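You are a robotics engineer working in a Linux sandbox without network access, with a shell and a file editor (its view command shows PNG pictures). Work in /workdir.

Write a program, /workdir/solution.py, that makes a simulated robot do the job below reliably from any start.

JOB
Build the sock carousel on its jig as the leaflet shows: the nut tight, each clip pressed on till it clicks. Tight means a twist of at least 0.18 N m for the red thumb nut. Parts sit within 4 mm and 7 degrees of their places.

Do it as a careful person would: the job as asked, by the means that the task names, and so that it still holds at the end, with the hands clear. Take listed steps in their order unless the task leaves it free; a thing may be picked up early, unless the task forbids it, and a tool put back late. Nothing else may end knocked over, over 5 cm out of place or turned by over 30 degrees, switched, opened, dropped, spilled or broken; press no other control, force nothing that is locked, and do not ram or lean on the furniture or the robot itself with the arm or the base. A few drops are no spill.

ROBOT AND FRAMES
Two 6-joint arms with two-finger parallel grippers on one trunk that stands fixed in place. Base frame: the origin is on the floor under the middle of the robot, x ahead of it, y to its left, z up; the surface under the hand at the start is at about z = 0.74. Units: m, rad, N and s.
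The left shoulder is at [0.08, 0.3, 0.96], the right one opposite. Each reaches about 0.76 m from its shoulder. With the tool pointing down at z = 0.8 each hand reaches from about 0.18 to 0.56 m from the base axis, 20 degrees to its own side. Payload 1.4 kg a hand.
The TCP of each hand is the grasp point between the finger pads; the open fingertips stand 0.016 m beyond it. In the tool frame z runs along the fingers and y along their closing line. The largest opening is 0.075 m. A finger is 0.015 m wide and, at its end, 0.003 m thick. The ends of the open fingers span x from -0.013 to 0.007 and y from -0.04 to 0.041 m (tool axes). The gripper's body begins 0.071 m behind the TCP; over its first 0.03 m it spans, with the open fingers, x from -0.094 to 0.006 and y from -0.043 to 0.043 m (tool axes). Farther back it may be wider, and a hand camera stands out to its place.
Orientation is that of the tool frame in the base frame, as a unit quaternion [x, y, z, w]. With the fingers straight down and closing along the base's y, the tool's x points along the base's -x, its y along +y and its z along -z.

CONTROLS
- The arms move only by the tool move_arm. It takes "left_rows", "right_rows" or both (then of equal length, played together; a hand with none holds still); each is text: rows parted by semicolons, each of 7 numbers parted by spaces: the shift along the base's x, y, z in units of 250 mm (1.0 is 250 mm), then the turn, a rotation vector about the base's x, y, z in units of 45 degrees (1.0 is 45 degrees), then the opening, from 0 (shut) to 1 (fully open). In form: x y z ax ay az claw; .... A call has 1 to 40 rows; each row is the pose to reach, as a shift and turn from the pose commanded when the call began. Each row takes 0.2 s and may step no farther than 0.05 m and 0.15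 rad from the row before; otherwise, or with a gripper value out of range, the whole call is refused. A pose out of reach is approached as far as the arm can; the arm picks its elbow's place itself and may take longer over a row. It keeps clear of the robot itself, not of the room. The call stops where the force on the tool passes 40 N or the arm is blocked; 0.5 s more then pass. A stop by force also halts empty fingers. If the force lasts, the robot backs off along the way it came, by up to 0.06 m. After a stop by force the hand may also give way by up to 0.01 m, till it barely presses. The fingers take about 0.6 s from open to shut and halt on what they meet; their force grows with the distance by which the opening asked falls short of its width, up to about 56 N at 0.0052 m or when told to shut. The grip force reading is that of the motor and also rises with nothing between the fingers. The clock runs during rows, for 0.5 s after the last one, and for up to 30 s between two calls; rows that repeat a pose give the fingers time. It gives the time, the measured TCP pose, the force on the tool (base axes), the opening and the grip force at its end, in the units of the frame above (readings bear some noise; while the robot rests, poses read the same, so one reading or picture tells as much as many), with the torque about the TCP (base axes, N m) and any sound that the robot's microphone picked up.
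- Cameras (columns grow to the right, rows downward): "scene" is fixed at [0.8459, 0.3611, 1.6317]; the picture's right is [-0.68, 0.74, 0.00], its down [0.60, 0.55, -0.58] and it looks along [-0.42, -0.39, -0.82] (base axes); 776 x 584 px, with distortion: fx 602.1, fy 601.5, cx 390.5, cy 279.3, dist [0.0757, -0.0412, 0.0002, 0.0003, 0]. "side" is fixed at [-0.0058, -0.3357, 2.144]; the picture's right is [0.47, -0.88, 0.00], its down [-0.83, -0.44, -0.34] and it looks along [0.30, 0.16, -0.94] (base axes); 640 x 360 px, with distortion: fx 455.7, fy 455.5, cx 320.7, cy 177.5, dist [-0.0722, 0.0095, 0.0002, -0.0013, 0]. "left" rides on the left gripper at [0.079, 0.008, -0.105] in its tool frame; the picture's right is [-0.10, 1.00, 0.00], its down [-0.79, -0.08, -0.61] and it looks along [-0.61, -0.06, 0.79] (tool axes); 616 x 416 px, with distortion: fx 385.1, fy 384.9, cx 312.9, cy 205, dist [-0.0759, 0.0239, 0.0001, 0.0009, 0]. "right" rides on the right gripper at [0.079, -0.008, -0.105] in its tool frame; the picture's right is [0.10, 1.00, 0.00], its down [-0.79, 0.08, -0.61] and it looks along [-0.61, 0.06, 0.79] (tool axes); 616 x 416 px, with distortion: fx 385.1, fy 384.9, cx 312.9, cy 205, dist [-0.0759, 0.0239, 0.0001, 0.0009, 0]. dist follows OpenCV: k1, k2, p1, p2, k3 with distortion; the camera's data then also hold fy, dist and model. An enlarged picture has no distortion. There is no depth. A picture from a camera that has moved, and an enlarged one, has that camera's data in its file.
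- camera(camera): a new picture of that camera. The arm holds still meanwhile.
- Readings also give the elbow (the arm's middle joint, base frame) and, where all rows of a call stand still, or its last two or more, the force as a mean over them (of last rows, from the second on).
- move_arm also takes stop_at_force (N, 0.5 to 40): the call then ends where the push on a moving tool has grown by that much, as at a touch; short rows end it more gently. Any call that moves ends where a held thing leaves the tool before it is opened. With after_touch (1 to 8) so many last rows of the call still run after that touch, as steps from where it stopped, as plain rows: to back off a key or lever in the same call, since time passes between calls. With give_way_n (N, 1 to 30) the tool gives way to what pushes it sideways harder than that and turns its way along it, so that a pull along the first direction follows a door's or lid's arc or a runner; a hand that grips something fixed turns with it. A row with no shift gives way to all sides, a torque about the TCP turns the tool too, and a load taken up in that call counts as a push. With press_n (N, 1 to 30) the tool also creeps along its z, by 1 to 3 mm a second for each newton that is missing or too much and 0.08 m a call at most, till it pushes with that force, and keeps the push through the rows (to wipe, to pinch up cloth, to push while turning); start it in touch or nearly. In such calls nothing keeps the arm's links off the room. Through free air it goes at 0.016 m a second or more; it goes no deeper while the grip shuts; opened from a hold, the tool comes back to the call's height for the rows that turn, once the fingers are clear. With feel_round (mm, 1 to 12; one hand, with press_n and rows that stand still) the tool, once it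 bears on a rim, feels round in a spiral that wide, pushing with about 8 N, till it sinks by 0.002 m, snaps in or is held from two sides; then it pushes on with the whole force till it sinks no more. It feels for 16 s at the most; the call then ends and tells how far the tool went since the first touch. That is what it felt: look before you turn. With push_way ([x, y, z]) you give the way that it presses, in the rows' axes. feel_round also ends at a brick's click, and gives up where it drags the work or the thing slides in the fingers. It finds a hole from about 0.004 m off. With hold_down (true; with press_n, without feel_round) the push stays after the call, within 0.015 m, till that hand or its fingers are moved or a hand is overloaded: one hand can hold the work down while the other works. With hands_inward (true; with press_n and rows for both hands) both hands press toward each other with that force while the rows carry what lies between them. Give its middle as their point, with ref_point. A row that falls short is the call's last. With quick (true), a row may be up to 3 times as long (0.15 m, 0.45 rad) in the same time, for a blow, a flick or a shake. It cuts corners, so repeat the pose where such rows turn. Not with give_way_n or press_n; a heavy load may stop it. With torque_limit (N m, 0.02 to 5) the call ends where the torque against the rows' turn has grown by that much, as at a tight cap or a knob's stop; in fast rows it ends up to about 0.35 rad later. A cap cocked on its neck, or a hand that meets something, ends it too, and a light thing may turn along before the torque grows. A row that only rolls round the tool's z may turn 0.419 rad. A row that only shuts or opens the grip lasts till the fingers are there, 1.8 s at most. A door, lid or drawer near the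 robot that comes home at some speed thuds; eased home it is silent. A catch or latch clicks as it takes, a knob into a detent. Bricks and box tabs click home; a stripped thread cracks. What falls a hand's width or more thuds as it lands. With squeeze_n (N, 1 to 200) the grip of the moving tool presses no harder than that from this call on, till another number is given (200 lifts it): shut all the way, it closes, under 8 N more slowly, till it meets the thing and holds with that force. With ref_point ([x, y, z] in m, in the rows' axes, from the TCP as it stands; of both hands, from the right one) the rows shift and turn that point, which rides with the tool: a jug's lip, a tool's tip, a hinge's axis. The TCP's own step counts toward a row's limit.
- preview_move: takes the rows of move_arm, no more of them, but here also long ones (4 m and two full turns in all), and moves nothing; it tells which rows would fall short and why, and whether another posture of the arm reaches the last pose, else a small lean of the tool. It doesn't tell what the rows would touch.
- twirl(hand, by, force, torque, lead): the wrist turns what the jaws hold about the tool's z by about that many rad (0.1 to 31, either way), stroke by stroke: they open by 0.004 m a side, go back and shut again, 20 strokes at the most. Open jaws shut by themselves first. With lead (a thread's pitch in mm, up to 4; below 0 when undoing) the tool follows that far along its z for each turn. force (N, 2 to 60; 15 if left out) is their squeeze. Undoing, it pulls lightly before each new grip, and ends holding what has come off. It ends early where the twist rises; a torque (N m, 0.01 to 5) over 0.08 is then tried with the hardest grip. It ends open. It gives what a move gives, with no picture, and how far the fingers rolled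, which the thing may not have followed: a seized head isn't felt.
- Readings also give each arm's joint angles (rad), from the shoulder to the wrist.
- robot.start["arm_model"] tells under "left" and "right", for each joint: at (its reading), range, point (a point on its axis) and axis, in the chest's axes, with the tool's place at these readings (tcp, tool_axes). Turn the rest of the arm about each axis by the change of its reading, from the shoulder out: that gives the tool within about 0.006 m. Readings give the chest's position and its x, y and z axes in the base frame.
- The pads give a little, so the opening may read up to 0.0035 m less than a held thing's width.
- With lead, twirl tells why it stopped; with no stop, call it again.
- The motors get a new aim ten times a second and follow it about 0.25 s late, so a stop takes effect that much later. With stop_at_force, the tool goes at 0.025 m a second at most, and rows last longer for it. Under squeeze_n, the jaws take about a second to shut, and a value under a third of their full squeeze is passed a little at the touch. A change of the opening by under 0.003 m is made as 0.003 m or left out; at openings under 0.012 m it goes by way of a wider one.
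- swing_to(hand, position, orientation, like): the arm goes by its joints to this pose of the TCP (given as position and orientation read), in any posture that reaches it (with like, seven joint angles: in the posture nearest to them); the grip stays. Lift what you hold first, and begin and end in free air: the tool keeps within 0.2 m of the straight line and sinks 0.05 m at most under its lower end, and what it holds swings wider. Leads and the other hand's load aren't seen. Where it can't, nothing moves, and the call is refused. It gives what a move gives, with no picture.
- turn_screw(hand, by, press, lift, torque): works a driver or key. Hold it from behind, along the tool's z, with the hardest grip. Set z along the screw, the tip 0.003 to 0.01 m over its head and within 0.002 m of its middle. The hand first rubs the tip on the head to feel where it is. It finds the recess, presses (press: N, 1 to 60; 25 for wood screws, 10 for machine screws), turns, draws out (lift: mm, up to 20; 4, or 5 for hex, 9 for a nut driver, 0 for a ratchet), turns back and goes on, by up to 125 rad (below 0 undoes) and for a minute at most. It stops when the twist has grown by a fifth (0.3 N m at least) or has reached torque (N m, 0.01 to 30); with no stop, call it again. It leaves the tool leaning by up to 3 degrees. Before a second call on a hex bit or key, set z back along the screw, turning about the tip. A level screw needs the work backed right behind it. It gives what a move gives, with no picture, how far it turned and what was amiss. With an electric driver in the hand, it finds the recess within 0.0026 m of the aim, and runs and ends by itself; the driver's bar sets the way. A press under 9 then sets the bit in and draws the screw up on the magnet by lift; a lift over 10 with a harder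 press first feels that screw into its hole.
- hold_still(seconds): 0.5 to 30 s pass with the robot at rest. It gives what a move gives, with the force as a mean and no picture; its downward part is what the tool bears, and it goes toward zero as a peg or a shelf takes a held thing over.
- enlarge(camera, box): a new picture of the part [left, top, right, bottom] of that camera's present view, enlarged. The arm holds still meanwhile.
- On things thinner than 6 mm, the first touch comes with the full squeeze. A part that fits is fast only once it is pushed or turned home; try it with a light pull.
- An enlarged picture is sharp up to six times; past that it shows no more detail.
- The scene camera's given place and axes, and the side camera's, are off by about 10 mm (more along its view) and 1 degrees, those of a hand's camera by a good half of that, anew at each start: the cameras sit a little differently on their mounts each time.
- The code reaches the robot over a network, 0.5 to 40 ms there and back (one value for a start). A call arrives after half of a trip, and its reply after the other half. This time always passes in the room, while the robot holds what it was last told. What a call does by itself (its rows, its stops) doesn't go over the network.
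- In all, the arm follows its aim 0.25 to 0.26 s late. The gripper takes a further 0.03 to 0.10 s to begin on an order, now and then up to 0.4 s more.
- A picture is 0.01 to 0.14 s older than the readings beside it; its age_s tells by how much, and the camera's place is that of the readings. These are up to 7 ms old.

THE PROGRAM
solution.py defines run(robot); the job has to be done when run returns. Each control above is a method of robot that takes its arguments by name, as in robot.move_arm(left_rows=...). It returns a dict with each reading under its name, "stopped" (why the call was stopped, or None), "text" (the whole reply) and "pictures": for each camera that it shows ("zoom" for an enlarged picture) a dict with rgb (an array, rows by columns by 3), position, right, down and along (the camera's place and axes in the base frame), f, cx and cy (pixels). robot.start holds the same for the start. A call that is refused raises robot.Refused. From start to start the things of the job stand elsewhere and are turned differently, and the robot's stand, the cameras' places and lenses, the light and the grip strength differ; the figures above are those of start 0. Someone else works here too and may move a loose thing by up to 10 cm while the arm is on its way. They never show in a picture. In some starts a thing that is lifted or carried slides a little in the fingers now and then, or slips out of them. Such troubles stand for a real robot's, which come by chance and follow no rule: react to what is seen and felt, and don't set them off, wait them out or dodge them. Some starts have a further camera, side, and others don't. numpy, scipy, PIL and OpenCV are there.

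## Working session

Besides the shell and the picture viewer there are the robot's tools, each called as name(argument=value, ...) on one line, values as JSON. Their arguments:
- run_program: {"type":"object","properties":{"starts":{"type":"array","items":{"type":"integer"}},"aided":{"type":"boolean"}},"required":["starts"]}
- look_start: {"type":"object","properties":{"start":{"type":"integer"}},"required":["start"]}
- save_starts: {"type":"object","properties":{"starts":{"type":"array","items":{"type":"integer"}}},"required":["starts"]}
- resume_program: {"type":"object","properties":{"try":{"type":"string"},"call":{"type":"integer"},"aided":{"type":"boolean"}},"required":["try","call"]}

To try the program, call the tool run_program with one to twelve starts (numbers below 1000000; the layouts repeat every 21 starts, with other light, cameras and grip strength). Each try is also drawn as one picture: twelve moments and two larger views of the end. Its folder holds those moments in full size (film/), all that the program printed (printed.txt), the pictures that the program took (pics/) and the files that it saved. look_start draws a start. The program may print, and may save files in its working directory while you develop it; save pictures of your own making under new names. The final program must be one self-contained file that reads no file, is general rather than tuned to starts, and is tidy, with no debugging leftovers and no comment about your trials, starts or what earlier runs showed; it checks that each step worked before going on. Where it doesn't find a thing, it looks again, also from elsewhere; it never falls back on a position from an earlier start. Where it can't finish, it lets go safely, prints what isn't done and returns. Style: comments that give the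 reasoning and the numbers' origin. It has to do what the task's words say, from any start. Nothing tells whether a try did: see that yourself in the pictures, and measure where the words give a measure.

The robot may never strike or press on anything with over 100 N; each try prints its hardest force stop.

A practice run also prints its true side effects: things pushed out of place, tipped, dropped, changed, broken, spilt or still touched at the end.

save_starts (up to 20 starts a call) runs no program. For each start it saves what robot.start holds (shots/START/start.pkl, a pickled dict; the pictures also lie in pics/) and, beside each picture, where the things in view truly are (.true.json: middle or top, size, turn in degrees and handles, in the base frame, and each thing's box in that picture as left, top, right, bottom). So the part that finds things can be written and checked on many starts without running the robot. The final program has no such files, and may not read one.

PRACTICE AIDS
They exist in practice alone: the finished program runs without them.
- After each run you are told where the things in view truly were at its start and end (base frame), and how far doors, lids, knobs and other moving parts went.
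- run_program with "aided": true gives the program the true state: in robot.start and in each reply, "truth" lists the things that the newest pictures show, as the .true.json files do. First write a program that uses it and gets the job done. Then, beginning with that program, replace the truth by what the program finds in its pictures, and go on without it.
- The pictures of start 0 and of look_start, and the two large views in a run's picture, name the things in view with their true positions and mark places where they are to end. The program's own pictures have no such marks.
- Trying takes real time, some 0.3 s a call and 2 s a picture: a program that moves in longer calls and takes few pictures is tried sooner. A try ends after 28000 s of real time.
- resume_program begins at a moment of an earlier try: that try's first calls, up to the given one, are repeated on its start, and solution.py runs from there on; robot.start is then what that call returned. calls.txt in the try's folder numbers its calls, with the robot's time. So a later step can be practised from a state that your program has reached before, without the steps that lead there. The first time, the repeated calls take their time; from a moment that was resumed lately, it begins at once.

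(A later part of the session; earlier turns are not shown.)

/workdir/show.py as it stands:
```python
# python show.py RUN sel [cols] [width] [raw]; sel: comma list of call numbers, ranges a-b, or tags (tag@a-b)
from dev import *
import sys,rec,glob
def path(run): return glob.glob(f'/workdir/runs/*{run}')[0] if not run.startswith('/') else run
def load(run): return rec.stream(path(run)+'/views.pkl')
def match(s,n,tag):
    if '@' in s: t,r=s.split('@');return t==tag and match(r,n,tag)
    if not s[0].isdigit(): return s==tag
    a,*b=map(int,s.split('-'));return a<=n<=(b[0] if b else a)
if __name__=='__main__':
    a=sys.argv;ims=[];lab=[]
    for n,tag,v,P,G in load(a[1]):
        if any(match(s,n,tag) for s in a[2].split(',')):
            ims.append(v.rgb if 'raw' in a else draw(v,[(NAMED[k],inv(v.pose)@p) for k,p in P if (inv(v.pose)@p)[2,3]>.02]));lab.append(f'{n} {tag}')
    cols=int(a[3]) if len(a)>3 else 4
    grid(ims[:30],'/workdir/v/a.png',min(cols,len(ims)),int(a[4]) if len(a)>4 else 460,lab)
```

run_program(starts=[318,340,363,386,409,431,454,476,499,523,526,561])

```text
start 318: the program ran to its end; ended at 1758 s after 1152 calls; force stops 0; side effects: none; picture: runs/046_start318/film.png
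truly, at the start (base frame, m): carousel arm middle [0.354, 0.239, 0.75], turned 179.0 degrees; carousel arm middle [0.322, 0.042, 0.75], turned -89.0 degrees; carousel arm middle [0.63, 0.099, 0.75], turned 32.0 degrees; carousel arm middle [0.431, 0.444, 0.75], turned 88.0 degrees; carousel arm middle [0.531, 0.481, 0.75], turned 40.0 degrees; clamp disc middle [0.48, 0.239, 0.746], turned -125.0 degrees; red thumb nut middle [0.677, 0.269, 0.748], turned -111.0 degrees; yellow sock clip middle [0.498, -0.13, 0.746], turned 21.0 degrees; yellow sock clip middle [0.331, -0.056, 0.746], turned 109.0 degrees; yellow sock clip middle [0.375, -0.332, 0.747], turned -1.0 degrees; yellow sock clip middle [0.426, -0.105, 0.746], turned 148.0 degrees; yellow sock clip middle [0.604, -0.195, 0.746], turned -87.0 degrees; blue sock clip middle [0.272, -0.07, 0.748], turned -94.0 degrees; blue sock clip middle [0.393, -0.237, 0.76], turned 52.0 degrees; blue sock clip middle [0.314, -0.217, 0.76], turned 144.0 degrees; blue sock clip middle [0.62, -0.07, 0.748], turned 178.0 degrees
truly, at the end (base frame, m): carousel arm middle [0.407, 0.097, 0.83], turned 141.0 degrees; carousel arm middle [0.54, 0.049, 0.83], turned -3.0 degrees; carousel arm middle [0.487, -0.019, 0.83], turned -72.0 degrees; carousel arm middle [0.491, 0.121, 0.83], turned 69.0 degrees; carousel arm middle [0.405, 0.01, 0.83], turned -145.0 degrees; clamp disc middle [0.464, 0.053, 0.838], turned -125.0 degrees; red thumb nut middle [0.465, 0.052, 0.852], turned -102.0 degrees; yellow sock clip middle [0.49, 0.119, 0.856], turned -110.0 degrees; yellow sock clip middle [0.406, 0.011, 0.856], turned -147.0 degrees; yellow sock clip middle [0.537, 0.05, 0.856], turned 177.0 degrees; yellow sock clip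 middle [0.409, 0.096, 0.856], turned -39.0 degrees; yellow sock clip middle [0.486, -0.017, 0.856], turned -73.0 degrees; blue sock clip middle [0.509, 0.165, 0.86], turned 69.0 degrees; blue sock clip middle [0.501, -0.064, 0.86], turned -72.0 degrees; blue sock clip middle [0.587, 0.047, 0.86], turned -3.0 degrees; blue sock clip middle [0.365, -0.018, 0.86], turned -146.0 degrees
The carousel is built.

start 340: the program ran to its end; ended at 1439 s after 1013 calls; force stops 0; side effects: none; picture: runs/046_start340/film.png
truly, at the start (base frame, m): carousel arm middle [0.449, 0.454, 0.75], turned -5.0 degrees; carousel arm middle [0.54, 0.573, 0.75], turned 8.0 degrees; carousel arm middle [0.301, 0.498, 0.75], turned 85.0 degrees; carousel arm middle [0.607, 0.346, 0.75], turned -97.0 degrees; carousel arm middle [0.333, 0.647, 0.75], turned 160.0 degrees; clamp disc middle [0.389, 0.518, 0.746], turned -77.0 degrees; red thumb nut middle [0.406, 0.779, 0.748], turned 77.0 degrees; yellow sock clip middle [0.583, -0.122, 0.746], turned 49.0 degrees; yellow sock clip middle [0.614, 0.047, 0.746], turned -18.0 degrees; yellow sock clip middle [0.413, -0.121, 0.746], turned 155.0 degrees; yellow sock clip middle [0.347, 0.168, 0.746], turned -179.0 degrees; yellow sock clip middle [0.506, -0.08, 0.746], turned -108.0 degrees; blue sock clip middle [0.471, 0.06, 0.76], turned -51.0 degrees; blue sock clip middle [0.291, 0.287, 0.748], turned 149.0 degrees; blue sock clip middle [0.542, 0.022, 0.76], turned -6.0 degrees; blue sock clip middle [0.255, 0.052, 0.748], turned -144.0 degrees
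truly, at the end (base frame, m): carousel arm middle [0.54, 0.299, 0.83], turned -2.0 degrees; carousel arm middle [0.49, 0.372, 0.83], turned 71.0 degrees; carousel arm middle [0.488, 0.231, 0.83], turned -72.0 degrees; carousel arm middle [0.406, 0.257, 0.83], turned -143.0 degrees; carousel arm middle [0.405, 0.344, 0.83], turned 145.0 degrees; clamp disc middle [0.466, 0.301, 0.838], turned -73.0 degrees; red thumb nut middle [0.465, 0.301, 0.852], turned 92.0 degrees; yellow sock clip middle [0.408, 0.258, 0.856], turned -143.0 degrees; yellow sock clip middle [0.487, 0.233, 0.856], turned 108.0 degrees; yellow sock clip middle [0.538, 0.299, 0.856], turned 179.0 degrees; yellow sock clip middle [0.407, 0.343, 0.856], turned -35.0 degrees; yellow sock clip middle [0.489, 0.369, 0.856], turned -110.0 degrees; blue sock clip middle [0.368, 0.228, 0.86], turned 37.0 degrees; blue sock clip middle [0.366, 0.372, 0.86], turned -34.0 degrees; blue sock clip middle [0.505, 0.417, 0.86], turned -110.0 degrees; blue sock clip middle [0.588, 0.298, 0.86], turned -2.0 degrees
Setback: the fingers didn't close on the arm
The carousel is built.

start 363: the program ran to its end; ended at 1434 s after 1008 calls; force stops 0; side effects: none; picture: runs/046_start363/film.png
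truly, at the start (base frame, m): carousel arm middle [0.564, 0.272, 0.75], turned 154.0 degrees; carousel arm middle [0.552, 0.403, 0.75], turned -118.0 degrees; carousel arm middle [0.325, 0.319, 0.75], turned -6.0 degrees; carousel arm middle [0.305, 0.094, 0.75], turned -115.0 degrees; carousel arm middle [0.397, 0.437, 0.75], turned 69.0 degrees; clamp disc middle [0.398, 0.218, 0.746], turned 21.0 degrees; red thumb nut middle [0.48, 0.464, 0.748], turned -80.0 degrees; yellow sock clip middle [0.363, -0.277, 0.758], turned 142.0 degrees; yellow sock clip middle [0.461, -0.244, 0.758], turned -89.0 degrees; yellow sock clip middle [0.372, -0.339, 0.758], turned -68.0 degrees; yellow sock clip middle [0.543, -0.347, 0.758], turned 71.0 degrees; yellow sock clip middle [0.414, -0.163, 0.746], turned -18.0 degrees; blue sock clip middle [0.313, -0.371, 0.754], turned -91.0 degrees; blue sock clip middle [0.609, -0.057, 0.748], turned 164.0 degrees; blue sock clip middle [0.432, -0.386, 0.748], turned 62.0 degrees; blue sock clip middle [0.532, -0.403, 0.748], turned 48.0 degrees
truly, at the end (base frame, m): carousel arm middle [0.406, 0.042, 0.83], turned 143.0 degrees; carousel arm middle [0.404, -0.045, 0.83], turned -145.0 degrees; carousel arm middle [0.488, 0.068, 0.83], turned 71.0 degrees; carousel arm middle [0.486, -0.073, 0.83], turned -74.0 degrees; carousel arm middle [0.539, -0.006, 0.83], turned -4.0 degrees; clamp disc middle [0.464, -0.001, 0.838], turned 24.0 degrees; red thumb nut middle [0.464, -0.002, 0.852], turned -23.0 degrees; yellow sock clip middle [0.486, -0.071, 0.856], turned 106.0 degrees; yellow sock clip middle [0.406, -0.043, 0.856], turned 34.0 degrees; yellow sock clip middle [0.487, 0.066, 0.856], turned -108.0 degrees; yellow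 sock clip middle [0.537, -0.006, 0.856], turned 175.0 degrees; yellow sock clip middle [0.407, 0.041, 0.856], turned -38.0 degrees; blue sock clip middle [0.365, -0.072, 0.86], turned -146.0 degrees; blue sock clip middle [0.503, 0.113, 0.86], turned -108.0 degrees; blue sock clip middle [0.5, -0.119, 0.86], turned 105.0 degrees; blue sock clip middle [0.587, -0.009, 0.86], turned 173.0 degrees
The carousel is built.

start 386: the program ran to its end; ended at 1498 s after 1019 calls; force stops 0; side effects: none; picture: runs/046_start386/film.png
truly, at the start (base frame, m): carousel arm middle [0.599, -0.073, 0.75], turned 110.0 degrees; carousel arm middle [0.4, 0.026, 0.75], turned 161.0 degrees; carousel arm middle [0.497, 0.251, 0.75], turned -163.0 degrees; carousel arm middle [0.558, 0.32, 0.75], turned -14.0 degrees; carousel arm middle [0.315, 0.177, 0.75], turned -1.0 degrees; clamp disc middle [0.577, 0.084, 0.746], turned -14.0 degrees; red thumb nut middle [0.232, 0.064, 0.748], turned -62.0 degrees; yellow sock clip middle [0.284, -0.078, 0.746], turned -123.0 degrees; yellow sock clip middle [0.47, -0.41, 0.758], turned 14.0 degrees; yellow sock clip middle [0.241, -0.339, 0.746], turned 85.0 degrees; yellow sock clip middle [0.355, -0.282, 0.746], turned 136.0 degrees; yellow sock clip middle [0.527, -0.567, 0.746], turned -173.0 degrees; blue sock clip middle [0.221, -0.284, 0.748], turned 100.0 degrees; blue sock clip middle [0.366, -0.414, 0.76], turned 73.0 degrees; blue sock clip middle [0.515, -0.424, 0.76], turned 180.0 degrees; blue sock clip middle [0.585, -0.237, 0.748], turned -88.0 degrees
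truly, at the end (base frame, m): carousel arm middle [0.441, -0.081, 0.83], turned 69.0 degrees; carousel arm middle [0.435, -0.221, 0.83], turned -73.0 degrees; carousel arm middle [0.357, -0.103, 0.83], turned 141.0 degrees; carousel arm middle [0.488, -0.153, 0.83], turned -2.0 degrees; carousel arm middle [0.352, -0.191, 0.83], turned -146.0 degrees; clamp disc middle [0.414, -0.151, 0.838], turned -21.0 degrees; red thumb nut middle [0.414, -0.15, 0.852], turned -60.0 degrees; yellow sock clip middle [0.434, -0.219, 0.856], turned 106.0 degrees; yellow sock clip middle [0.44, -0.083, 0.856], turned 68.0 degrees; yellow sock clip middle [0.359, -0.104, 0.856], turned -40.0 degrees; yellow sock clip middle [0.354, -0.19, 0.856], turned 32.0 degrees; yellow sock clip middle [0.486, -0.152, 0.856], turned 177.0 degrees; blue sock clip middle [0.448, -0.266, 0.86], turned 106.0 degrees; blue sock clip middle [0.32, -0.072, 0.86], turned 140.0 degrees; blue sock clip middle [0.458, -0.036, 0.86], turned -111.0 degrees; blue sock clip middle [0.312, -0.217, 0.86], turned 34.0 degrees
The carousel is built.

start 409: the program ran to its end; ended at 1422 s after 979 calls; force stops 0; side effects: none; picture: runs/046_start409/film.png
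truly, at the start (base frame, m): carousel arm middle [0.52, 0.45, 0.75], turned 16.0 degrees; carousel arm middle [0.597, 0.15, 0.75], turned -77.0 degrees; carousel arm middle [0.293, 0.261, 0.75], turned 167.0 degrees; carousel arm middle [0.465, 0.291, 0.75], turned 134.0 degrees; carousel arm middle [0.259, 0.023, 0.75], turned -80.0 degrees; clamp disc middle [0.523, 0.187, 0.746], turned 122.0 degrees; red thumb nut middle [0.275, 0.173, 0.748], turned -100.0 degrees; yellow sock clip middle [0.226, -0.306, 0.746], turned 120.0 degrees; yellow sock clip middle [0.344, -0.153, 0.746], turned 163.0 degrees; yellow sock clip middle [0.242, -0.401, 0.746], turned 58.0 degrees; yellow sock clip middle [0.606, -0.281, 0.746], turned -143.0 degrees; yellow sock clip middle [0.371, -0.27, 0.758], turned 47.0 degrees; blue sock clip middle [0.434, -0.185, 0.748], turned 106.0 degrees; blue sock clip middle [0.381, -0.394, 0.748], turned 37.0 degrees; blue sock clip middle [0.606, -0.056, 0.748], turned -52.0 degrees; blue sock clip middle [0.511, -0.374, 0.748], turned -5.0 degrees
truly, at the end (base frame, m): carousel arm middle [0.438, -0.072, 0.83], turned -71.0 degrees; carousel arm middle [0.49, -0.005, 0.83], turned -3.0 degrees; carousel arm middle [0.354, -0.045, 0.83], turned -145.0 degrees; carousel arm middle [0.439, 0.068, 0.83], turned 71.0 degrees; carousel arm middle [0.354, 0.041, 0.83], turned 144.0 degrees; clamp disc middle [0.414, -0.003, 0.838], turned 93.0 degrees; red thumb nut middle [0.415, -0.002, 0.852], turned -8.0 degrees; yellow sock clip middle [0.438, 0.066, 0.856], turned -110.0 degrees; yellow sock clip middle [0.356, 0.04, 0.856], turned -36.0 degrees; yellow sock clip middle [0.488, -0.005, 0.856], turned 176.0 degrees; yellow sock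 clip middle [0.437, -0.07, 0.856], turned 109.0 degrees; yellow sock clip middle [0.356, -0.043, 0.856], turned -145.0 degrees; blue sock clip middle [0.453, -0.118, 0.86], turned 109.0 degrees; blue sock clip middle [0.538, -0.007, 0.86], turned 176.0 degrees; blue sock clip middle [0.316, 0.069, 0.86], turned -35.0 degrees; blue sock clip middle [0.454, 0.113, 0.86], turned -110.0 degrees
The carousel is built.

start 431: the program ran to its end; ended at 1596 s after 1142 calls; force stops 0; side effects: none; picture: runs/046_start431/film.png
truly, at the start (base frame, m): carousel arm middle [0.317, -0.023, 0.75], turned -113.0 degrees; carousel arm middle [0.407, 0.561, 0.75], turned -6.0 degrees; carousel arm middle [0.631, 0.19, 0.75], turned 21.0 degrees; carousel arm middle [0.473, 0.427, 0.75], turned 164.0 degrees; carousel arm middle [0.346, 0.47, 0.75], turned -98.0 degrees; clamp disc middle [0.493, 0.334, 0.746], turned -8.0 degrees; red thumb nut middle [0.349, 0.304, 0.748], turned 135.0 degrees; yellow sock clip middle [0.547, -0.302, 0.746], turned -163.0 degrees; yellow sock clip middle [0.319, 0.102, 0.746], turned 30.0 degrees; yellow sock clip middle [0.622, -0.127, 0.746], turned -7.0 degrees; yellow sock clip middle [0.28, -0.119, 0.747], turned 112.0 degrees; yellow sock clip middle [0.352, -0.318, 0.746], turned -158.0 degrees; blue sock clip middle [0.304, -0.269, 0.748], turned -172.0 degrees; blue sock clip middle [0.413, -0.192, 0.76], turned -120.0 degrees; blue sock clip middle [0.41, -0.127, 0.759], turned -157.0 degrees; blue sock clip middle [0.521, -0.15, 0.76], turned -35.0 degrees
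truly, at the end (base frame, m): carousel arm middle [0.495, 0.167, 0.83], turned 65.0 degrees; carousel arm middle [0.482, 0.026, 0.83], turned -78.0 degrees; carousel arm middle [0.539, 0.092, 0.83], turned -6.0 degrees; carousel arm middle [0.41, 0.147, 0.83], turned 137.0 degrees; carousel arm middle [0.402, 0.059, 0.83], turned -150.0 degrees; clamp disc middle [0.465, 0.097, 0.838], turned -7.0 degrees; red thumb nut middle [0.464, 0.098, 0.852], turned 150.0 degrees; yellow sock clip middle [0.481, 0.028, 0.856], turned -81.0 degrees; yellow sock clip middle [0.411, 0.145, 0.856], turned -45.0 degrees; yellow sock clip middle [0.404, 0.06, 0.856], turned 29.0 degrees; yellow sock clip middle [0.494, 0.164, 0.856], turned -113.0 degrees; yellow sock clip middle [0.536, 0.092, 0.856], turned -7.0 degrees; blue sock clip middle [0.586, 0.087, 0.86], turned 171.0 degrees; blue sock clip middle [0.492, -0.021, 0.86], turned -80.0 degrees; blue sock clip middle [0.515, 0.21, 0.86], turned -113.0 degrees; blue sock clip middle [0.36, 0.035, 0.86], turned 30.0 degrees
Setback: the fingers didn't close on the arm
Setback: the yellow clip doesn't go on
The carousel is built.

start 454: the program ran to its end; ended at 1497 s after 1025 calls; force stops 0; side effects: none; picture: runs/046_start454/film.png
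truly, at the start (base frame, m): carousel arm middle [0.492, 0.067, 0.75], turned -137.0 degrees; carousel arm middle [0.447, 0.204, 0.75], turned 99.0 degrees; carousel arm middle [0.29, 0.238, 0.75], turned 22.0 degrees; carousel arm middle [0.196, 0.091, 0.75], turned 57.0 degrees; carousel arm middle [0.321, 0.324, 0.75], turned -2.0 degrees; clamp disc middle [0.29, 0.088, 0.746], turned 97.0 degrees; red thumb nut middle [0.361, 0.066, 0.748], turned 135.0 degrees; yellow sock clip middle [0.318, -0.403, 0.758], turned -132.0 degrees; yellow sock clip middle [0.497, -0.333, 0.754], turned 5.0 degrees; yellow sock clip middle [0.404, -0.445, 0.758], turned -145.0 degrees; yellow sock clip middle [0.235, -0.394, 0.758], turned 62.0 degrees; yellow sock clip middle [0.198, -0.52, 0.746], turned 108.0 degrees; blue sock clip middle [0.26, -0.469, 0.755], turned -91.0 degrees; blue sock clip middle [0.31, -0.329, 0.76], turned 3.0 degrees; blue sock clip middle [0.448, -0.305, 0.748], turned 104.0 degrees; blue sock clip middle [0.384, -0.381, 0.76], turned -82.0 degrees
truly, at the end (base frame, m): carousel arm middle [0.39, -0.03, 0.83], turned 69.0 degrees; carousel arm middle [0.438, -0.102, 0.83], turned -2.0 degrees; carousel arm middle [0.306, -0.053, 0.83], turned 141.0 degrees; carousel arm middle [0.384, -0.17, 0.83], turned -75.0 degrees; carousel arm middle [0.302, -0.14, 0.83], turned -146.0 degrees; clamp disc middle [0.364, -0.099, 0.838], turned 94.0 degrees; red thumb nut middle [0.364, -0.099, 0.852], turned 141.0 degrees; yellow sock clip middle [0.383, -0.168, 0.856], turned 107.0 degrees; yellow sock clip middle [0.304, -0.139, 0.856], turned 34.0 degrees; yellow sock clip middle [0.308, -0.054, 0.856], turned -40.0 degrees; yellow sock clip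 middle [0.39, -0.032, 0.856], turned -110.0 degrees; yellow sock clip middle [0.436, -0.102, 0.856], turned -3.0 degrees; blue sock clip middle [0.486, -0.105, 0.86], turned 177.0 degrees; blue sock clip middle [0.269, -0.023, 0.86], turned -39.0 degrees; blue sock clip middle [0.263, -0.167, 0.86], turned -145.0 degrees; blue sock clip middle [0.407, 0.015, 0.86], turned -111.0 degrees
Setback: no yellow clip could be fetched
Setback: the fingers didn't close on the blue clip
The carousel is built.

start 476: the program ran to its end; ended at 1582 s after 1103 calls; force stops 0; side effects: none; picture: runs/046_start476/film.png
truly, at the start (base frame, m): carousel arm middle [0.497, 0.216, 0.75], turned 113.0 degrees; carousel arm middle [0.66, 0.312, 0.75], turned -78.0 degrees; carousel arm middle [0.499, 0.478, 0.75], turned -19.0 degrees; carousel arm middle [0.475, 0.361, 0.75], turned -176.0 degrees; carousel arm middle [0.312, 0.098, 0.75], turned -134.0 degrees; clamp disc middle [0.627, 0.054, 0.746], turned -9.0 degrees; red thumb nut middle [0.408, 0.182, 0.748], turned -55.0 degrees; yellow sock clip middle [0.312, -0.204, 0.746], turned -152.0 degrees; yellow sock clip middle [0.628, -0.129, 0.746], turned 109.0 degrees; yellow sock clip middle [0.411, -0.341, 0.758], turned -13.0 degrees; yellow sock clip middle [0.628, -0.314, 0.746], turned 67.0 degrees; yellow sock clip middle [0.309, -0.28, 0.758], turned -24.0 degrees; blue sock clip middle [0.392, -0.402, 0.748], turned -63.0 degrees; blue sock clip middle [0.399, -0.191, 0.748], turned 131.0 degrees; blue sock clip middle [0.485, -0.296, 0.76], turned 169.0 degrees; blue sock clip middle [0.387, -0.271, 0.76], turned 176.0 degrees
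truly, at the end (base frame, m): carousel arm middle [0.486, 0.072, 0.83], turned 72.0 degrees; carousel arm middle [0.49, -0.068, 0.83], turned -70.0 degrees; carousel arm middle [0.539, 0.005, 0.83], turned 3.0 degrees; carousel arm middle [0.403, 0.044, 0.83], turned 146.0 degrees; carousel arm middle [0.406, -0.045, 0.83], turned -141.0 degrees; clamp disc middle [0.464, 0.002, 0.838], turned 114.0 degrees; red thumb nut middle [0.464, 0.002, 0.852], turned 29.0 degrees; yellow sock clip middle [0.408, -0.043, 0.856], turned 39.0 degrees; yellow sock clip middle [0.405, 0.042, 0.856], turned -36.0 degrees; yellow sock clip middle [0.485, 0.07, 0.856], turned -108.0 degrees; yellow sock clip middle [0.537, 0.005, 0.856], turned -177.0 degrees; yellow sock clip middle [0.489, -0.066, 0.856], turned 109.0 degrees; blue sock clip middle [0.501, 0.117, 0.86], turned -107.0 degrees; blue sock clip middle [0.369, -0.074, 0.86], turned 40.0 degrees; blue sock clip middle [0.364, 0.071, 0.86], turned -34.0 degrees; blue sock clip middle [0.506, -0.113, 0.86], turned -71.0 degrees
The carousel is built.

start 499: the program ran to its end; ended at 1925 s after 1596 calls; force stops 0; side effects: none; picture: runs/046_start499/film.png
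truly, at the start (base frame, m): carousel arm middle [0.278, 0.015, 0.75], turned 168.0 degrees; carousel arm middle [0.531, 0.092, 0.75], turned 171.0 degrees; carousel arm middle [0.318, 0.299, 0.75], turned -87.0 degrees; carousel arm middle [0.318, 0.168, 0.75], turned -171.0 degrees; carousel arm middle [0.471, 0.298, 0.75], turned -116.0 degrees; clamp disc middle [0.278, 0.085, 0.746], turned -98.0 degrees; red thumb nut middle [0.435, 0.072, 0.748], turned -90.0 degrees; yellow sock clip middle [0.327, -0.419, 0.758], turned 125.0 degrees; yellow sock clip middle [0.533, -0.304, 0.746], turned -90.0 degrees; yellow sock clip middle [0.275, -0.311, 0.746], turned 28.0 degrees; yellow sock clip middle [0.304, -0.244, 0.746], turned -66.0 degrees; yellow sock clip middle [0.602, -0.204, 0.746], turned -26.0 degrees; blue sock clip middle [0.582, -0.522, 0.748], turned 146.0 degrees; blue sock clip middle [0.446, -0.448, 0.76], turned -174.0 degrees; blue sock clip middle [0.289, -0.565, 0.748], turned -35.0 degrees; blue sock clip middle [0.601, -0.454, 0.748], turned -152.0 degrees
truly, at the end (base frame, m): carousel arm middle [0.489, -0.153, 0.83], turned -3.0 degrees; carousel arm middle [0.353, -0.194, 0.83], turned -147.0 degrees; carousel arm middle [0.431, -0.079, 0.83], turned 78.0 degrees; carousel arm middle [0.441, -0.233, 0.827], turned 112.0 degrees; carousel arm middle [0.354, -0.109, 0.83], turned 143.0 degrees; clamp disc middle [0.413, -0.15, 0.839], turned -93.0 degrees; red thumb nut middle [0.414, -0.151, 0.853], turned -66.0 degrees; yellow sock clip middle [0.34, 0.078, 0.764], turned -31.0 degrees; yellow sock clip middle [0.355, -0.192, 0.856], turned 32.0 degrees; yellow sock clip middle [0.43, -0.081, 0.856], turned 78.0 degrees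; yellow sock clip middle [0.356, -0.11, 0.856], turned -36.0 degrees; yellow sock clip middle [0.486, -0.153, 0.856], turned 179.0 degrees; blue sock clip middle [0.582, -0.522, 0.748], turned 146.0 degrees; blue sock clip middle [0.446, -0.448, 0.76], turned -174.0 degrees; blue sock clip middle [0.289, -0.565, 0.748], turned -35.0 degrees; blue sock clip middle [0.601, -0.454, 0.748], turned -152.0 degrees
Setback: the arm slipped out of the fingers
Setback: the arm slipped out of the fingers
Setback: the yellow clip doesn't click
Setback: the yellow clip doesn't click
Setback: the yellow clip doesn't click
Setback: the yellow clip doesn't click
Setback: the yellow clip doesn't click
Setback: the yellow clip doesn't click
Setback: the yellow clip doesn't click
Setback: the yellow clip doesn't click
Setback: the yellow clip doesn't click
Setback: the yellow clip doesn't click
Setback: the yellow clip doesn't click
Setback: the yellow clip doesn't click
Stopped: the yellow clip doesn't click
Not done: fit 1 x yellow clip; fit 5 x blue clip

start 523: the program ran to its end; ended at 2134 s after 1416 calls; force stops 0; side effects: none; picture: runs/046_start523/film.png
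truly, at the start (base frame, m): carousel arm middle [0.63, 0.205, 0.75], turned -128.0 degrees; carousel arm middle [0.401, 0.269, 0.75], turned 36.0 degrees; carousel arm middle [0.499, 0.521, 0.75], turned 177.0 degrees; carousel arm middle [0.441, 0.407, 0.75], turned 34.0 degrees; carousel arm middle [0.275, 0.527, 0.75], turned -80.0 degrees; clamp disc middle [0.265, 0.199, 0.746], turned 173.0 degrees; red thumb nut middle [0.256, 0.332, 0.748], turned -22.0 degrees; yellow sock clip middle [0.504, -0.327, 0.747], turned -94.0 degrees; yellow sock clip middle [0.518, -0.069, 0.746], turned 139.0 degrees; yellow sock clip middle [0.423, -0.343, 0.746], turned -79.0 degrees; yellow sock clip middle [0.441, -0.246, 0.758], turned -144.0 degrees; yellow sock clip middle [0.607, 0.019, 0.746], turned -172.0 degrees; blue sock clip middle [0.223, -0.296, 0.748], turned -66.0 degrees; blue sock clip middle [0.596, -0.255, 0.748], turned 108.0 degrees; blue sock clip middle [0.382, -0.363, 0.748], turned -156.0 degrees; blue sock clip middle [0.365, -0.141, 0.748], turned -86.0 degrees
truly, at the end (base frame, m): carousel arm middle [0.489, 0.057, 0.83], turned 4.0 degrees; carousel arm middle [0.439, -0.018, 0.83], turned -71.0 degrees; carousel arm middle [0.353, 0.092, 0.83], turned 147.0 degrees; carousel arm middle [0.356, 0.005, 0.83], turned -140.0 degrees; carousel arm middle [0.433, 0.123, 0.83], turned 76.0 degrees; clamp disc middle [0.414, 0.051, 0.838], turned 176.0 degrees; red thumb nut middle [0.414, 0.052, 0.852], turned -12.0 degrees; yellow sock clip middle [0.432, 0.121, 0.856], turned 76.0 degrees; yellow sock clip middle [0.355, 0.091, 0.856], turned -35.0 degrees; yellow sock clip middle [0.439, -0.016, 0.856], turned 108.0 degrees; yellow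 sock clip middle [0.358, 0.006, 0.856], turned -141.0 degrees; yellow sock clip middle [0.486, 0.056, 0.856], turned 3.0 degrees; blue sock clip middle [0.455, -0.063, 0.86], turned -71.0 degrees; blue sock clip middle [0.445, 0.169, 0.86], turned -104.0 degrees; blue sock clip middle [0.536, 0.06, 0.86], turned 4.0 degrees; blue sock clip middle [0.313, 0.119, 0.86], turned -32.0 degrees
The carousel is built.

start 526: the program ran to its end; ended at 1669 s after 810 calls; force stops 0; side effects: none; picture: runs/046_start526/film.png
truly, at the start (base frame, m): carousel arm middle [0.299, 0.226, 0.75], turned -39.0 degrees; carousel arm middle [0.486, 0.536, 0.75], turned 127.0 degrees; carousel arm middle [0.037, 0.61, 0.75], turned 163.0 degrees; carousel arm middle [0.275, 0.702, 0.75], turned -2.0 degrees; carousel arm middle [0.241, 0.398, 0.75], turned 52.0 degrees; clamp disc middle [0.325, 0.492, 0.746], turned 9.0 degrees; red thumb nut middle [0.174, 0.63, 0.748], turned -80.0 degrees; yellow sock clip middle [0.32, 0.157, 0.746], turned 45.0 degrees; yellow sock clip middle [0.444, 0.119, 0.746], turned 129.0 degrees; yellow sock clip middle [0.648, 0.155, 0.758], turned 91.0 degrees; yellow sock clip middle [0.673, 0.003, 0.746], turned 64.0 degrees; yellow sock clip middle [0.649, -0.022, 0.746], turned 89.0 degrees; blue sock clip middle [0.754, 0.178, 0.748], turned -78.0 degrees; blue sock clip middle [0.577, -0.083, 0.748], turned -170.0 degrees; blue sock clip middle [0.549, 0.139, 0.76], turned -60.0 degrees; blue sock clip middle [0.631, 0.372, 0.748], turned -133.0 degrees
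truly, at the end (base frame, m): carousel arm middle [0.453, 0.379, 0.83], turned 42.0 degrees; carousel arm middle [0.367, 0.397, 0.83], turned 115.0 degrees; carousel arm middle [0.463, 0.292, 0.83], turned -30.0 degrees; carousel arm middle [0.384, 0.257, 0.83], turned -102.0 degrees; carousel arm middle [0.325, 0.32, 0.83], turned -173.0 degrees; clamp disc middle [0.399, 0.329, 0.838], turned -18.0 degrees; red thumb nut middle [0.398, 0.329, 0.852], turned -101.0 degrees; yellow sock clip middle [0.32, 0.157, 0.746], turned 45.0 degrees; yellow sock clip middle [0.461, 0.293, 0.856], turned 150.0 degrees; yellow sock clip middle [0.384, 0.259, 0.856], turned 78.0 degrees; yellow sock clip middle [0.89, -0.076, 0.746], turned -72.0 degrees; yellow sock clip middle [0.368, 0.395, 0.856], turned -64.0 degrees; blue sock clip middle [0.754, 0.152, 0.748], turned -98.0 degrees; blue sock clip middle [0.577, -0.083, 0.748], turned -170.0 degrees; blue sock clip middle [0.549, 0.139, 0.76], turned -60.0 degrees; blue sock clip middle [0.631, 0.372, 0.748], turned -133.0 degrees
Setback: no blue clip can be reached
Setback: there is no room for a push
Setback: there is no room for a push
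Setback: there is no room for a push
Setback: there is no room for a push
Setback: there is no room for a push
Setback: no blue clip can be reached
Setback: there is no room for a push
Setback: there is no room for a push
Setback: there is no room for a push
Setback: there is no room for a push
Setback: there is no room for a push
Setback: there is no room for a push
Setback: there is no room for a push
Setback: there is no room for a push
Setback: there is no room for a push
Setback: there is no room for a push
Stopped: there is no room for a push
Not done: fit 2 x yellow clip; fit 5 x blue clip

start 561: the program ran to its end; ended at 1375 s after 989 calls; force stops 0; side effects: none; picture: runs/046_start561/film.png
truly, at the start (base frame, m): carousel arm middle [0.483, 0.271, 0.75], turned 14.0 degrees; carousel arm middle [0.288, 0.016, 0.75], turned -108.0 degrees; carousel arm middle [0.363, 0.418, 0.75], turned -179.0 degrees; carousel arm middle [0.672, 0.345, 0.75], turned -25.0 degrees; carousel arm middle [0.48, 0.462, 0.75], turned -116.0 degrees; clamp disc middle [0.697, 0.435, 0.746], turned -166.0 degrees; red thumb nut middle [0.385, 0.32, 0.748], turned 114.0 degrees; yellow sock clip middle [0.523, -0.206, 0.758], turned 14.0 degrees; yellow sock clip middle [0.441, -0.283, 0.746], turned 35.0 degrees; yellow sock clip middle [0.55, -0.32, 0.746], turned 147.0 degrees; yellow sock clip middle [0.451, -0.077, 0.746], turned 25.0 degrees; yellow sock clip middle [0.562, -0.037, 0.746], turned -41.0 degrees; blue sock clip middle [0.435, -0.21, 0.76], turned -129.0 degrees; blue sock clip middle [0.613, -0.275, 0.748], turned -126.0 degrees; blue sock clip middle [0.649, 0.022, 0.748], turned 93.0 degrees; blue sock clip middle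 [0.371, -0.028, 0.748], turned -88.0 degrees
truly, at the end (base frame, m): carousel arm middle [0.403, 0.055, 0.83], turned -142.0 degrees; carousel arm middle [0.486, 0.029, 0.83], turned -71.0 degrees; carousel arm middle [0.486, 0.17, 0.83], turned 72.0 degrees; carousel arm middle [0.538, 0.098, 0.83], turned -1.0 degrees; carousel arm middle [0.402, 0.142, 0.83], turned 145.0 degrees; clamp disc middle [0.463, 0.098, 0.838], turned -161.0 degrees; red thumb nut middle [0.463, 0.099, 0.852], turned 124.0 degrees; yellow sock clip middle [0.405, 0.056, 0.856], turned -141.0 degrees; yellow sock clip middle [0.536, 0.098, 0.856], turned -179.0 degrees; yellow sock clip middle [0.486, 0.031, 0.856], turned -70.0 degrees; yellow sock clip middle [0.486, 0.168, 0.856], turned -108.0 degrees; yellow sock clip middle [0.404, 0.141, 0.856], turned -36.0 degrees; blue sock clip middle [0.365, 0.026, 0.86], turned 38.0 degrees; blue sock clip middle [0.502, -0.016, 0.86], turned -73.0 degrees; blue sock clip middle [0.586, 0.098, 0.86], turned 0.0 degrees; blue sock clip middle [0.363, 0.17, 0.86], turned 145.0 degrees
The carousel is built.
```

```bash
cd /workdir && cat dev.py && cat ms.py && cat rec.py | head -80 && cat full.py | head -60
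```

```text
from core import *
import pickle
from PIL import Image
np.set_printoptions(precision=3,suppress=True,linewidth=170)
def draw(view,items,scale=1,box=None):
    im=cv2.resize(view.rgb,None,fx=scale,fy=scale,interpolation=cv2.INTER_CUBIC)
    for it in items:
        shape,seen=it[:2];bl=it[2] if len(it)>2 else ();col=it[3] if len(it)>3 else (255,0,255)
        e=Edges(view,shape,seen,bl,spacing=4/scale)
        for u in (e.uv+.5)*scale-.5: cv2.circle(im,(int(round(u[0]*16)),int(round(u[1]*16))),10,col,-1,cv2.LINE_AA,4)
    if box is not None: im=im[int(box[1]*scale):int(box[3]*scale),int(box[0]*scale):int(box[2]*scale)]
    return im
def grid(ims,out,cols=3,w=None,labels=None):
    if w: ims=[cv2.resize(i,(w,int(i.shape[0]*w/i.shape[1])),interpolation=cv2.INTER_AREA if w<i.shape[1] else cv2.INTER_CUBIC) for i in ims]
    H=max(i.shape[0] for i in ims);W=max(i.shape[1] for i in ims);rows=-(-len(ims)//cols)
    M=np.zeros((rows*H,cols*W,3),np.uint8)
    for k,i in enumerate(ims):
        y,x=k//cols*H,k%cols*W;M[y:y+i.shape[0],x:x+i.shape[1]]=i
        cv2.putText(M,str(labels[k] if labels else k),(x+4,y+16),0,.5,(255,255,0),1,cv2.LINE_AA)
    Image.fromarray(M).save(out)
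def loadpic(path):
    import json
    d=json.load(open(path+'.json'));d['rgb']=np.array(Image.open(path+'.png').convert('RGB'));return d
def tcp(r,h): return pose(r[h+'_position'],Rotation.from_quat(r[h+'_orientation']).as_matrix())
def ba(items,make,G,free,iters=4,reach=4,prior=(.004,.004,.01,.06,.06,.06),gsig=2.):
    """items: list of dict(views=[(view,Tcam_from_group,blockers)],S=pose); make(g)->list of shapes' (pieces,marks)"""
    G=dict(G)
    for it in range(iters):
        defs=make(G);shapes=[Shape(*d) for d in defs]
        def corners(g): return [np.vstack(list(d[0])+[m[0] for m in d[1]]) for d in make(g)]
        c0=corners(G);dc=[[(b-a)/1e-3 for a,b in zip(c0,corners({**G,k:G[k]+1e-3}))] for k in free]
        H=np.eye(len(free))/gsig**2;b=np.zeros(len(free));back=[];sc=[]
        for item in items:
            S=item['S'];A=[];B=[];r=[];w=[]
            for v,T,bl in item['views']:
                for si,sh in enumerate(shapes):
                    e=Edges(v,sh,T@S,bl,3.)
                    if len(e)<8: continue
                    e.search(reach+1);miss,ww=e.match(T@S,max(.8,reach/3));o=e.offsets(T@S)
                    A.append(np.array([e.offsets(T@nudge(S,s))-o for s in np.eye(6)*1e-6]).T*1e6)
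                    p0=e.points;cols=[]
                    for d in dc:
                        dd=d[si][sh.edges[e.edge]];e.points=p0+1e-2*(dd[:,0]*(1-e.share[:,None])+dd[:,1]*e.share[:,None]);cols.append((e.offsets(T@S)-o)*100)
                    B.append(np.array(cols).T);r.append(miss);w.append(ww)
            A,B,r,w=np.vstack(A),np.vstack(B),np.concatenate(r),np.concatenate(w);item['score']=w.mean();sc.append(w.mean())
            Hi=np.linalg.inv(A.T@(A*w[:,None])+np.diag(np.array(item.get('prior',prior))**-2.));AB=A.T@(B*w[:,None]);ar=A.T@(r*w)
            H+=B.T@(B*w[:,None])-AB.T@Hi@AB;b+=B.T@(r*w)-AB.T@Hi@ar;back.append((Hi,AB,ar))
        d=np.linalg.solve(H,b)
        for k,x in zip(free,d): G[k]+=x
        for item,(Hi,AB,ar) in zip(items,back): item['S']=nudge(item['S'],Hi@(ar-AB@d))
    print('score',np.round(np.mean(sc),3),{k:round(float(v),2) for k,v in G.items()})
    return G
def full(v):
    r,g,b=np.log(cv2.GaussianBlur(v.rgb.astype(np.float32),(0,0),0.8)+12).transpose(2,0,1)
    v.tones=np.dstack([(r+g+b)/3,1.2*(r-g),0.9*(r+g)/2-0.9*b]);v.known_slopes={};return v
NAMED={'hub':HUB,'rim':RIM,'leaflet':LEAFLET,'board':BOARD,**{k.name:k.shape for k in KINDS}}
class Tracer:
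    """dev: logs to trace.txt, streams views to views.pkl, saves the state at each step"""
    def __init__(s): s.f=open('trace.txt','w');s.v=open('views.pkl','wb');s.last=None;s.troubles=[]
    def line(s,*a): print(*[np.round(x,1) if isinstance(x,np.ndarray) else round(x,3) if isinstance(x,float) else x for x in a],file=s.f,flush=True)
    def __call__(s,cell,tag,view,*a):
        import rec,time
        n=cell.robot.n;cell.robot.note=s.line
        if view is not None:
            things,a=a[0],a[1:]
            pickle.dump((n,tag,rec.slim(view),[(next(k for k,x in NAMED.items() if x is sh),p) for sh,p in things],{h.name:(h.grip,h.held and h.held.kind.name) for h in cell.hands.values()}),s.v);s.v.flush()
        if tag=='step': rec.save(cell,f'state{n}.pkl');a+=('sim',round(cell.robot.time),'wall',round(time.time()-cell.robot.t0),'cpu',round(time.process_time()))
        if tag=='TROUBLE' and isinstance(a[1],ValueError): import traceback;s.line(''.join(traceback.format_exception(a[1])));a=('VALUEERROR '+a[0],)
        if tag=='TROUBLE': a=a[:1];s.troubles.append(f'{n} {a[0]}');rec.save(cell,f'trouble{n}.pkl')
        s.line(n,tag,*a)
def dev_run(robot,state=None,action=None):
    import rec,traceback,time
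    cv2.setNumThreads(1);tr=Tracer();Cell.trace=lambda s,*a:tr(s,*a)
    c=rec.load(state,robot) if state else Builder(rec.Rec(robot));c.robot.note=tr.line
    try:
        action(c) if action else c.build()
    except Exception as e:
        tr.line(traceback.format_exc());print('CRASH',repr(e))
    if not action:
        try: c.leave()
        except Exception as e: tr.line(traceback.format_exc())
    rec.save(c,'end.pkl')
    print([len(c.fitted(k)) for k in KINDS],c.robot.n,'calls, wall',round(time.time()-c.robot.t0),'cpu',round(time.process_time()),tr.troubles[:8])
# python ms.py cols width [raw] RUN:sel RUN:sel ...
from show import *
a=sys.argv;ims=[];lab=[]
for spec in a[3:]:
    if spec=='raw': continue
    r,sel=spec.split(':')
    for n,tag,v,P,G in load(r):
        if any(match(s,n,tag) for s in sel.split(',')):
            ims.append(v.rgb if 'raw' in a else draw(v,[(NAMED[k],inv(v.pose)@p) for k,p in P if (inv(v.pose)@p)[2,3]>.02]));lab.append(f'{r[-2:]} {n} {tag}')
grid(ims[:30],'/workdir/v/a.png',min(int(a[1]),len(ims)),int(a[2]),lab)
# dev only: records calls, lets a state be saved and resumed
import pickle,time,numpy as np,copy,cv2
class Rec:
    def __init__(s,robot,n=0): s.r=robot;s.n=n;s.start=robot.start;s.Refused=robot.Refused;s.t0=time.time();s.f=open('log.pkl','wb');s.note=None;s.time=0
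    def __getattr__(s,name):
        if name.startswith('__') or name in('r','n','log'): raise AttributeError(name)
        f=getattr(s.r,name)
        def g(**kw):
            out=f(**kw);s.n+=1;s.time=out.get('time',s.time)
            pickle.dump((s.n,name,kw,{k:v for k,v in out.items() if k!='pictures'}),s.f);s.f.flush()
            if s.note and (out.get('stopped') or out.get('heard')): s.note(s.n,'  !',out.get('stopped'),out.get('heard'))
            return out
        return g
def stream(path):
    with open(path,'rb') as f:
        while True:
            try: yield pickle.load(f)
            except (EOFError,pickle.UnpicklingError): return
def slim(v):
    v=copy.copy(v);v.tones=None;v.known_slopes={};return v
def save(cell,path):
    r=cell.robot;cell.robot=None
    for h in cell.hands.values(): h.robot=None;h.reply={k:v for k,v in h.reply.items() if k!='pictures'}
    pickle.dump((r.n,cell),open(path,'wb'));cell.robot=r
    for h in cell.hands.values(): h.robot=r
def relink(cell):
    import core
    for p in cell.parts: p.__dict__.setdefault("score",0.);p.kind=next(k for k in core.KINDS if k.name==p.kind.name)
    for k,v in dict(last_laid=None,shunned=[],attempt=None,prepared=True,hub=cell.jig,tight=False,fumbles=0,checked=False,turned=0.0,skew=0.0).items(): cell.__dict__.setdefault(k,v)
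    return cell
def load(path,robot):
    n,cell=pickle.load(open(path,'rb'));r=Rec(robot,n);cell.robot=r
    for h in cell.hands.values(): h.robot=r;h.note(robot.start)
    return relink(cell)
def state(path): return relink(pickle.load(open(path,'rb'))[1])
import sys,os
os.environ['OMP_NUM_THREADS']='1'
sys.path.insert(0,'/workdir')
from dev import *
def run(robot):
    dev_run(robot)
```

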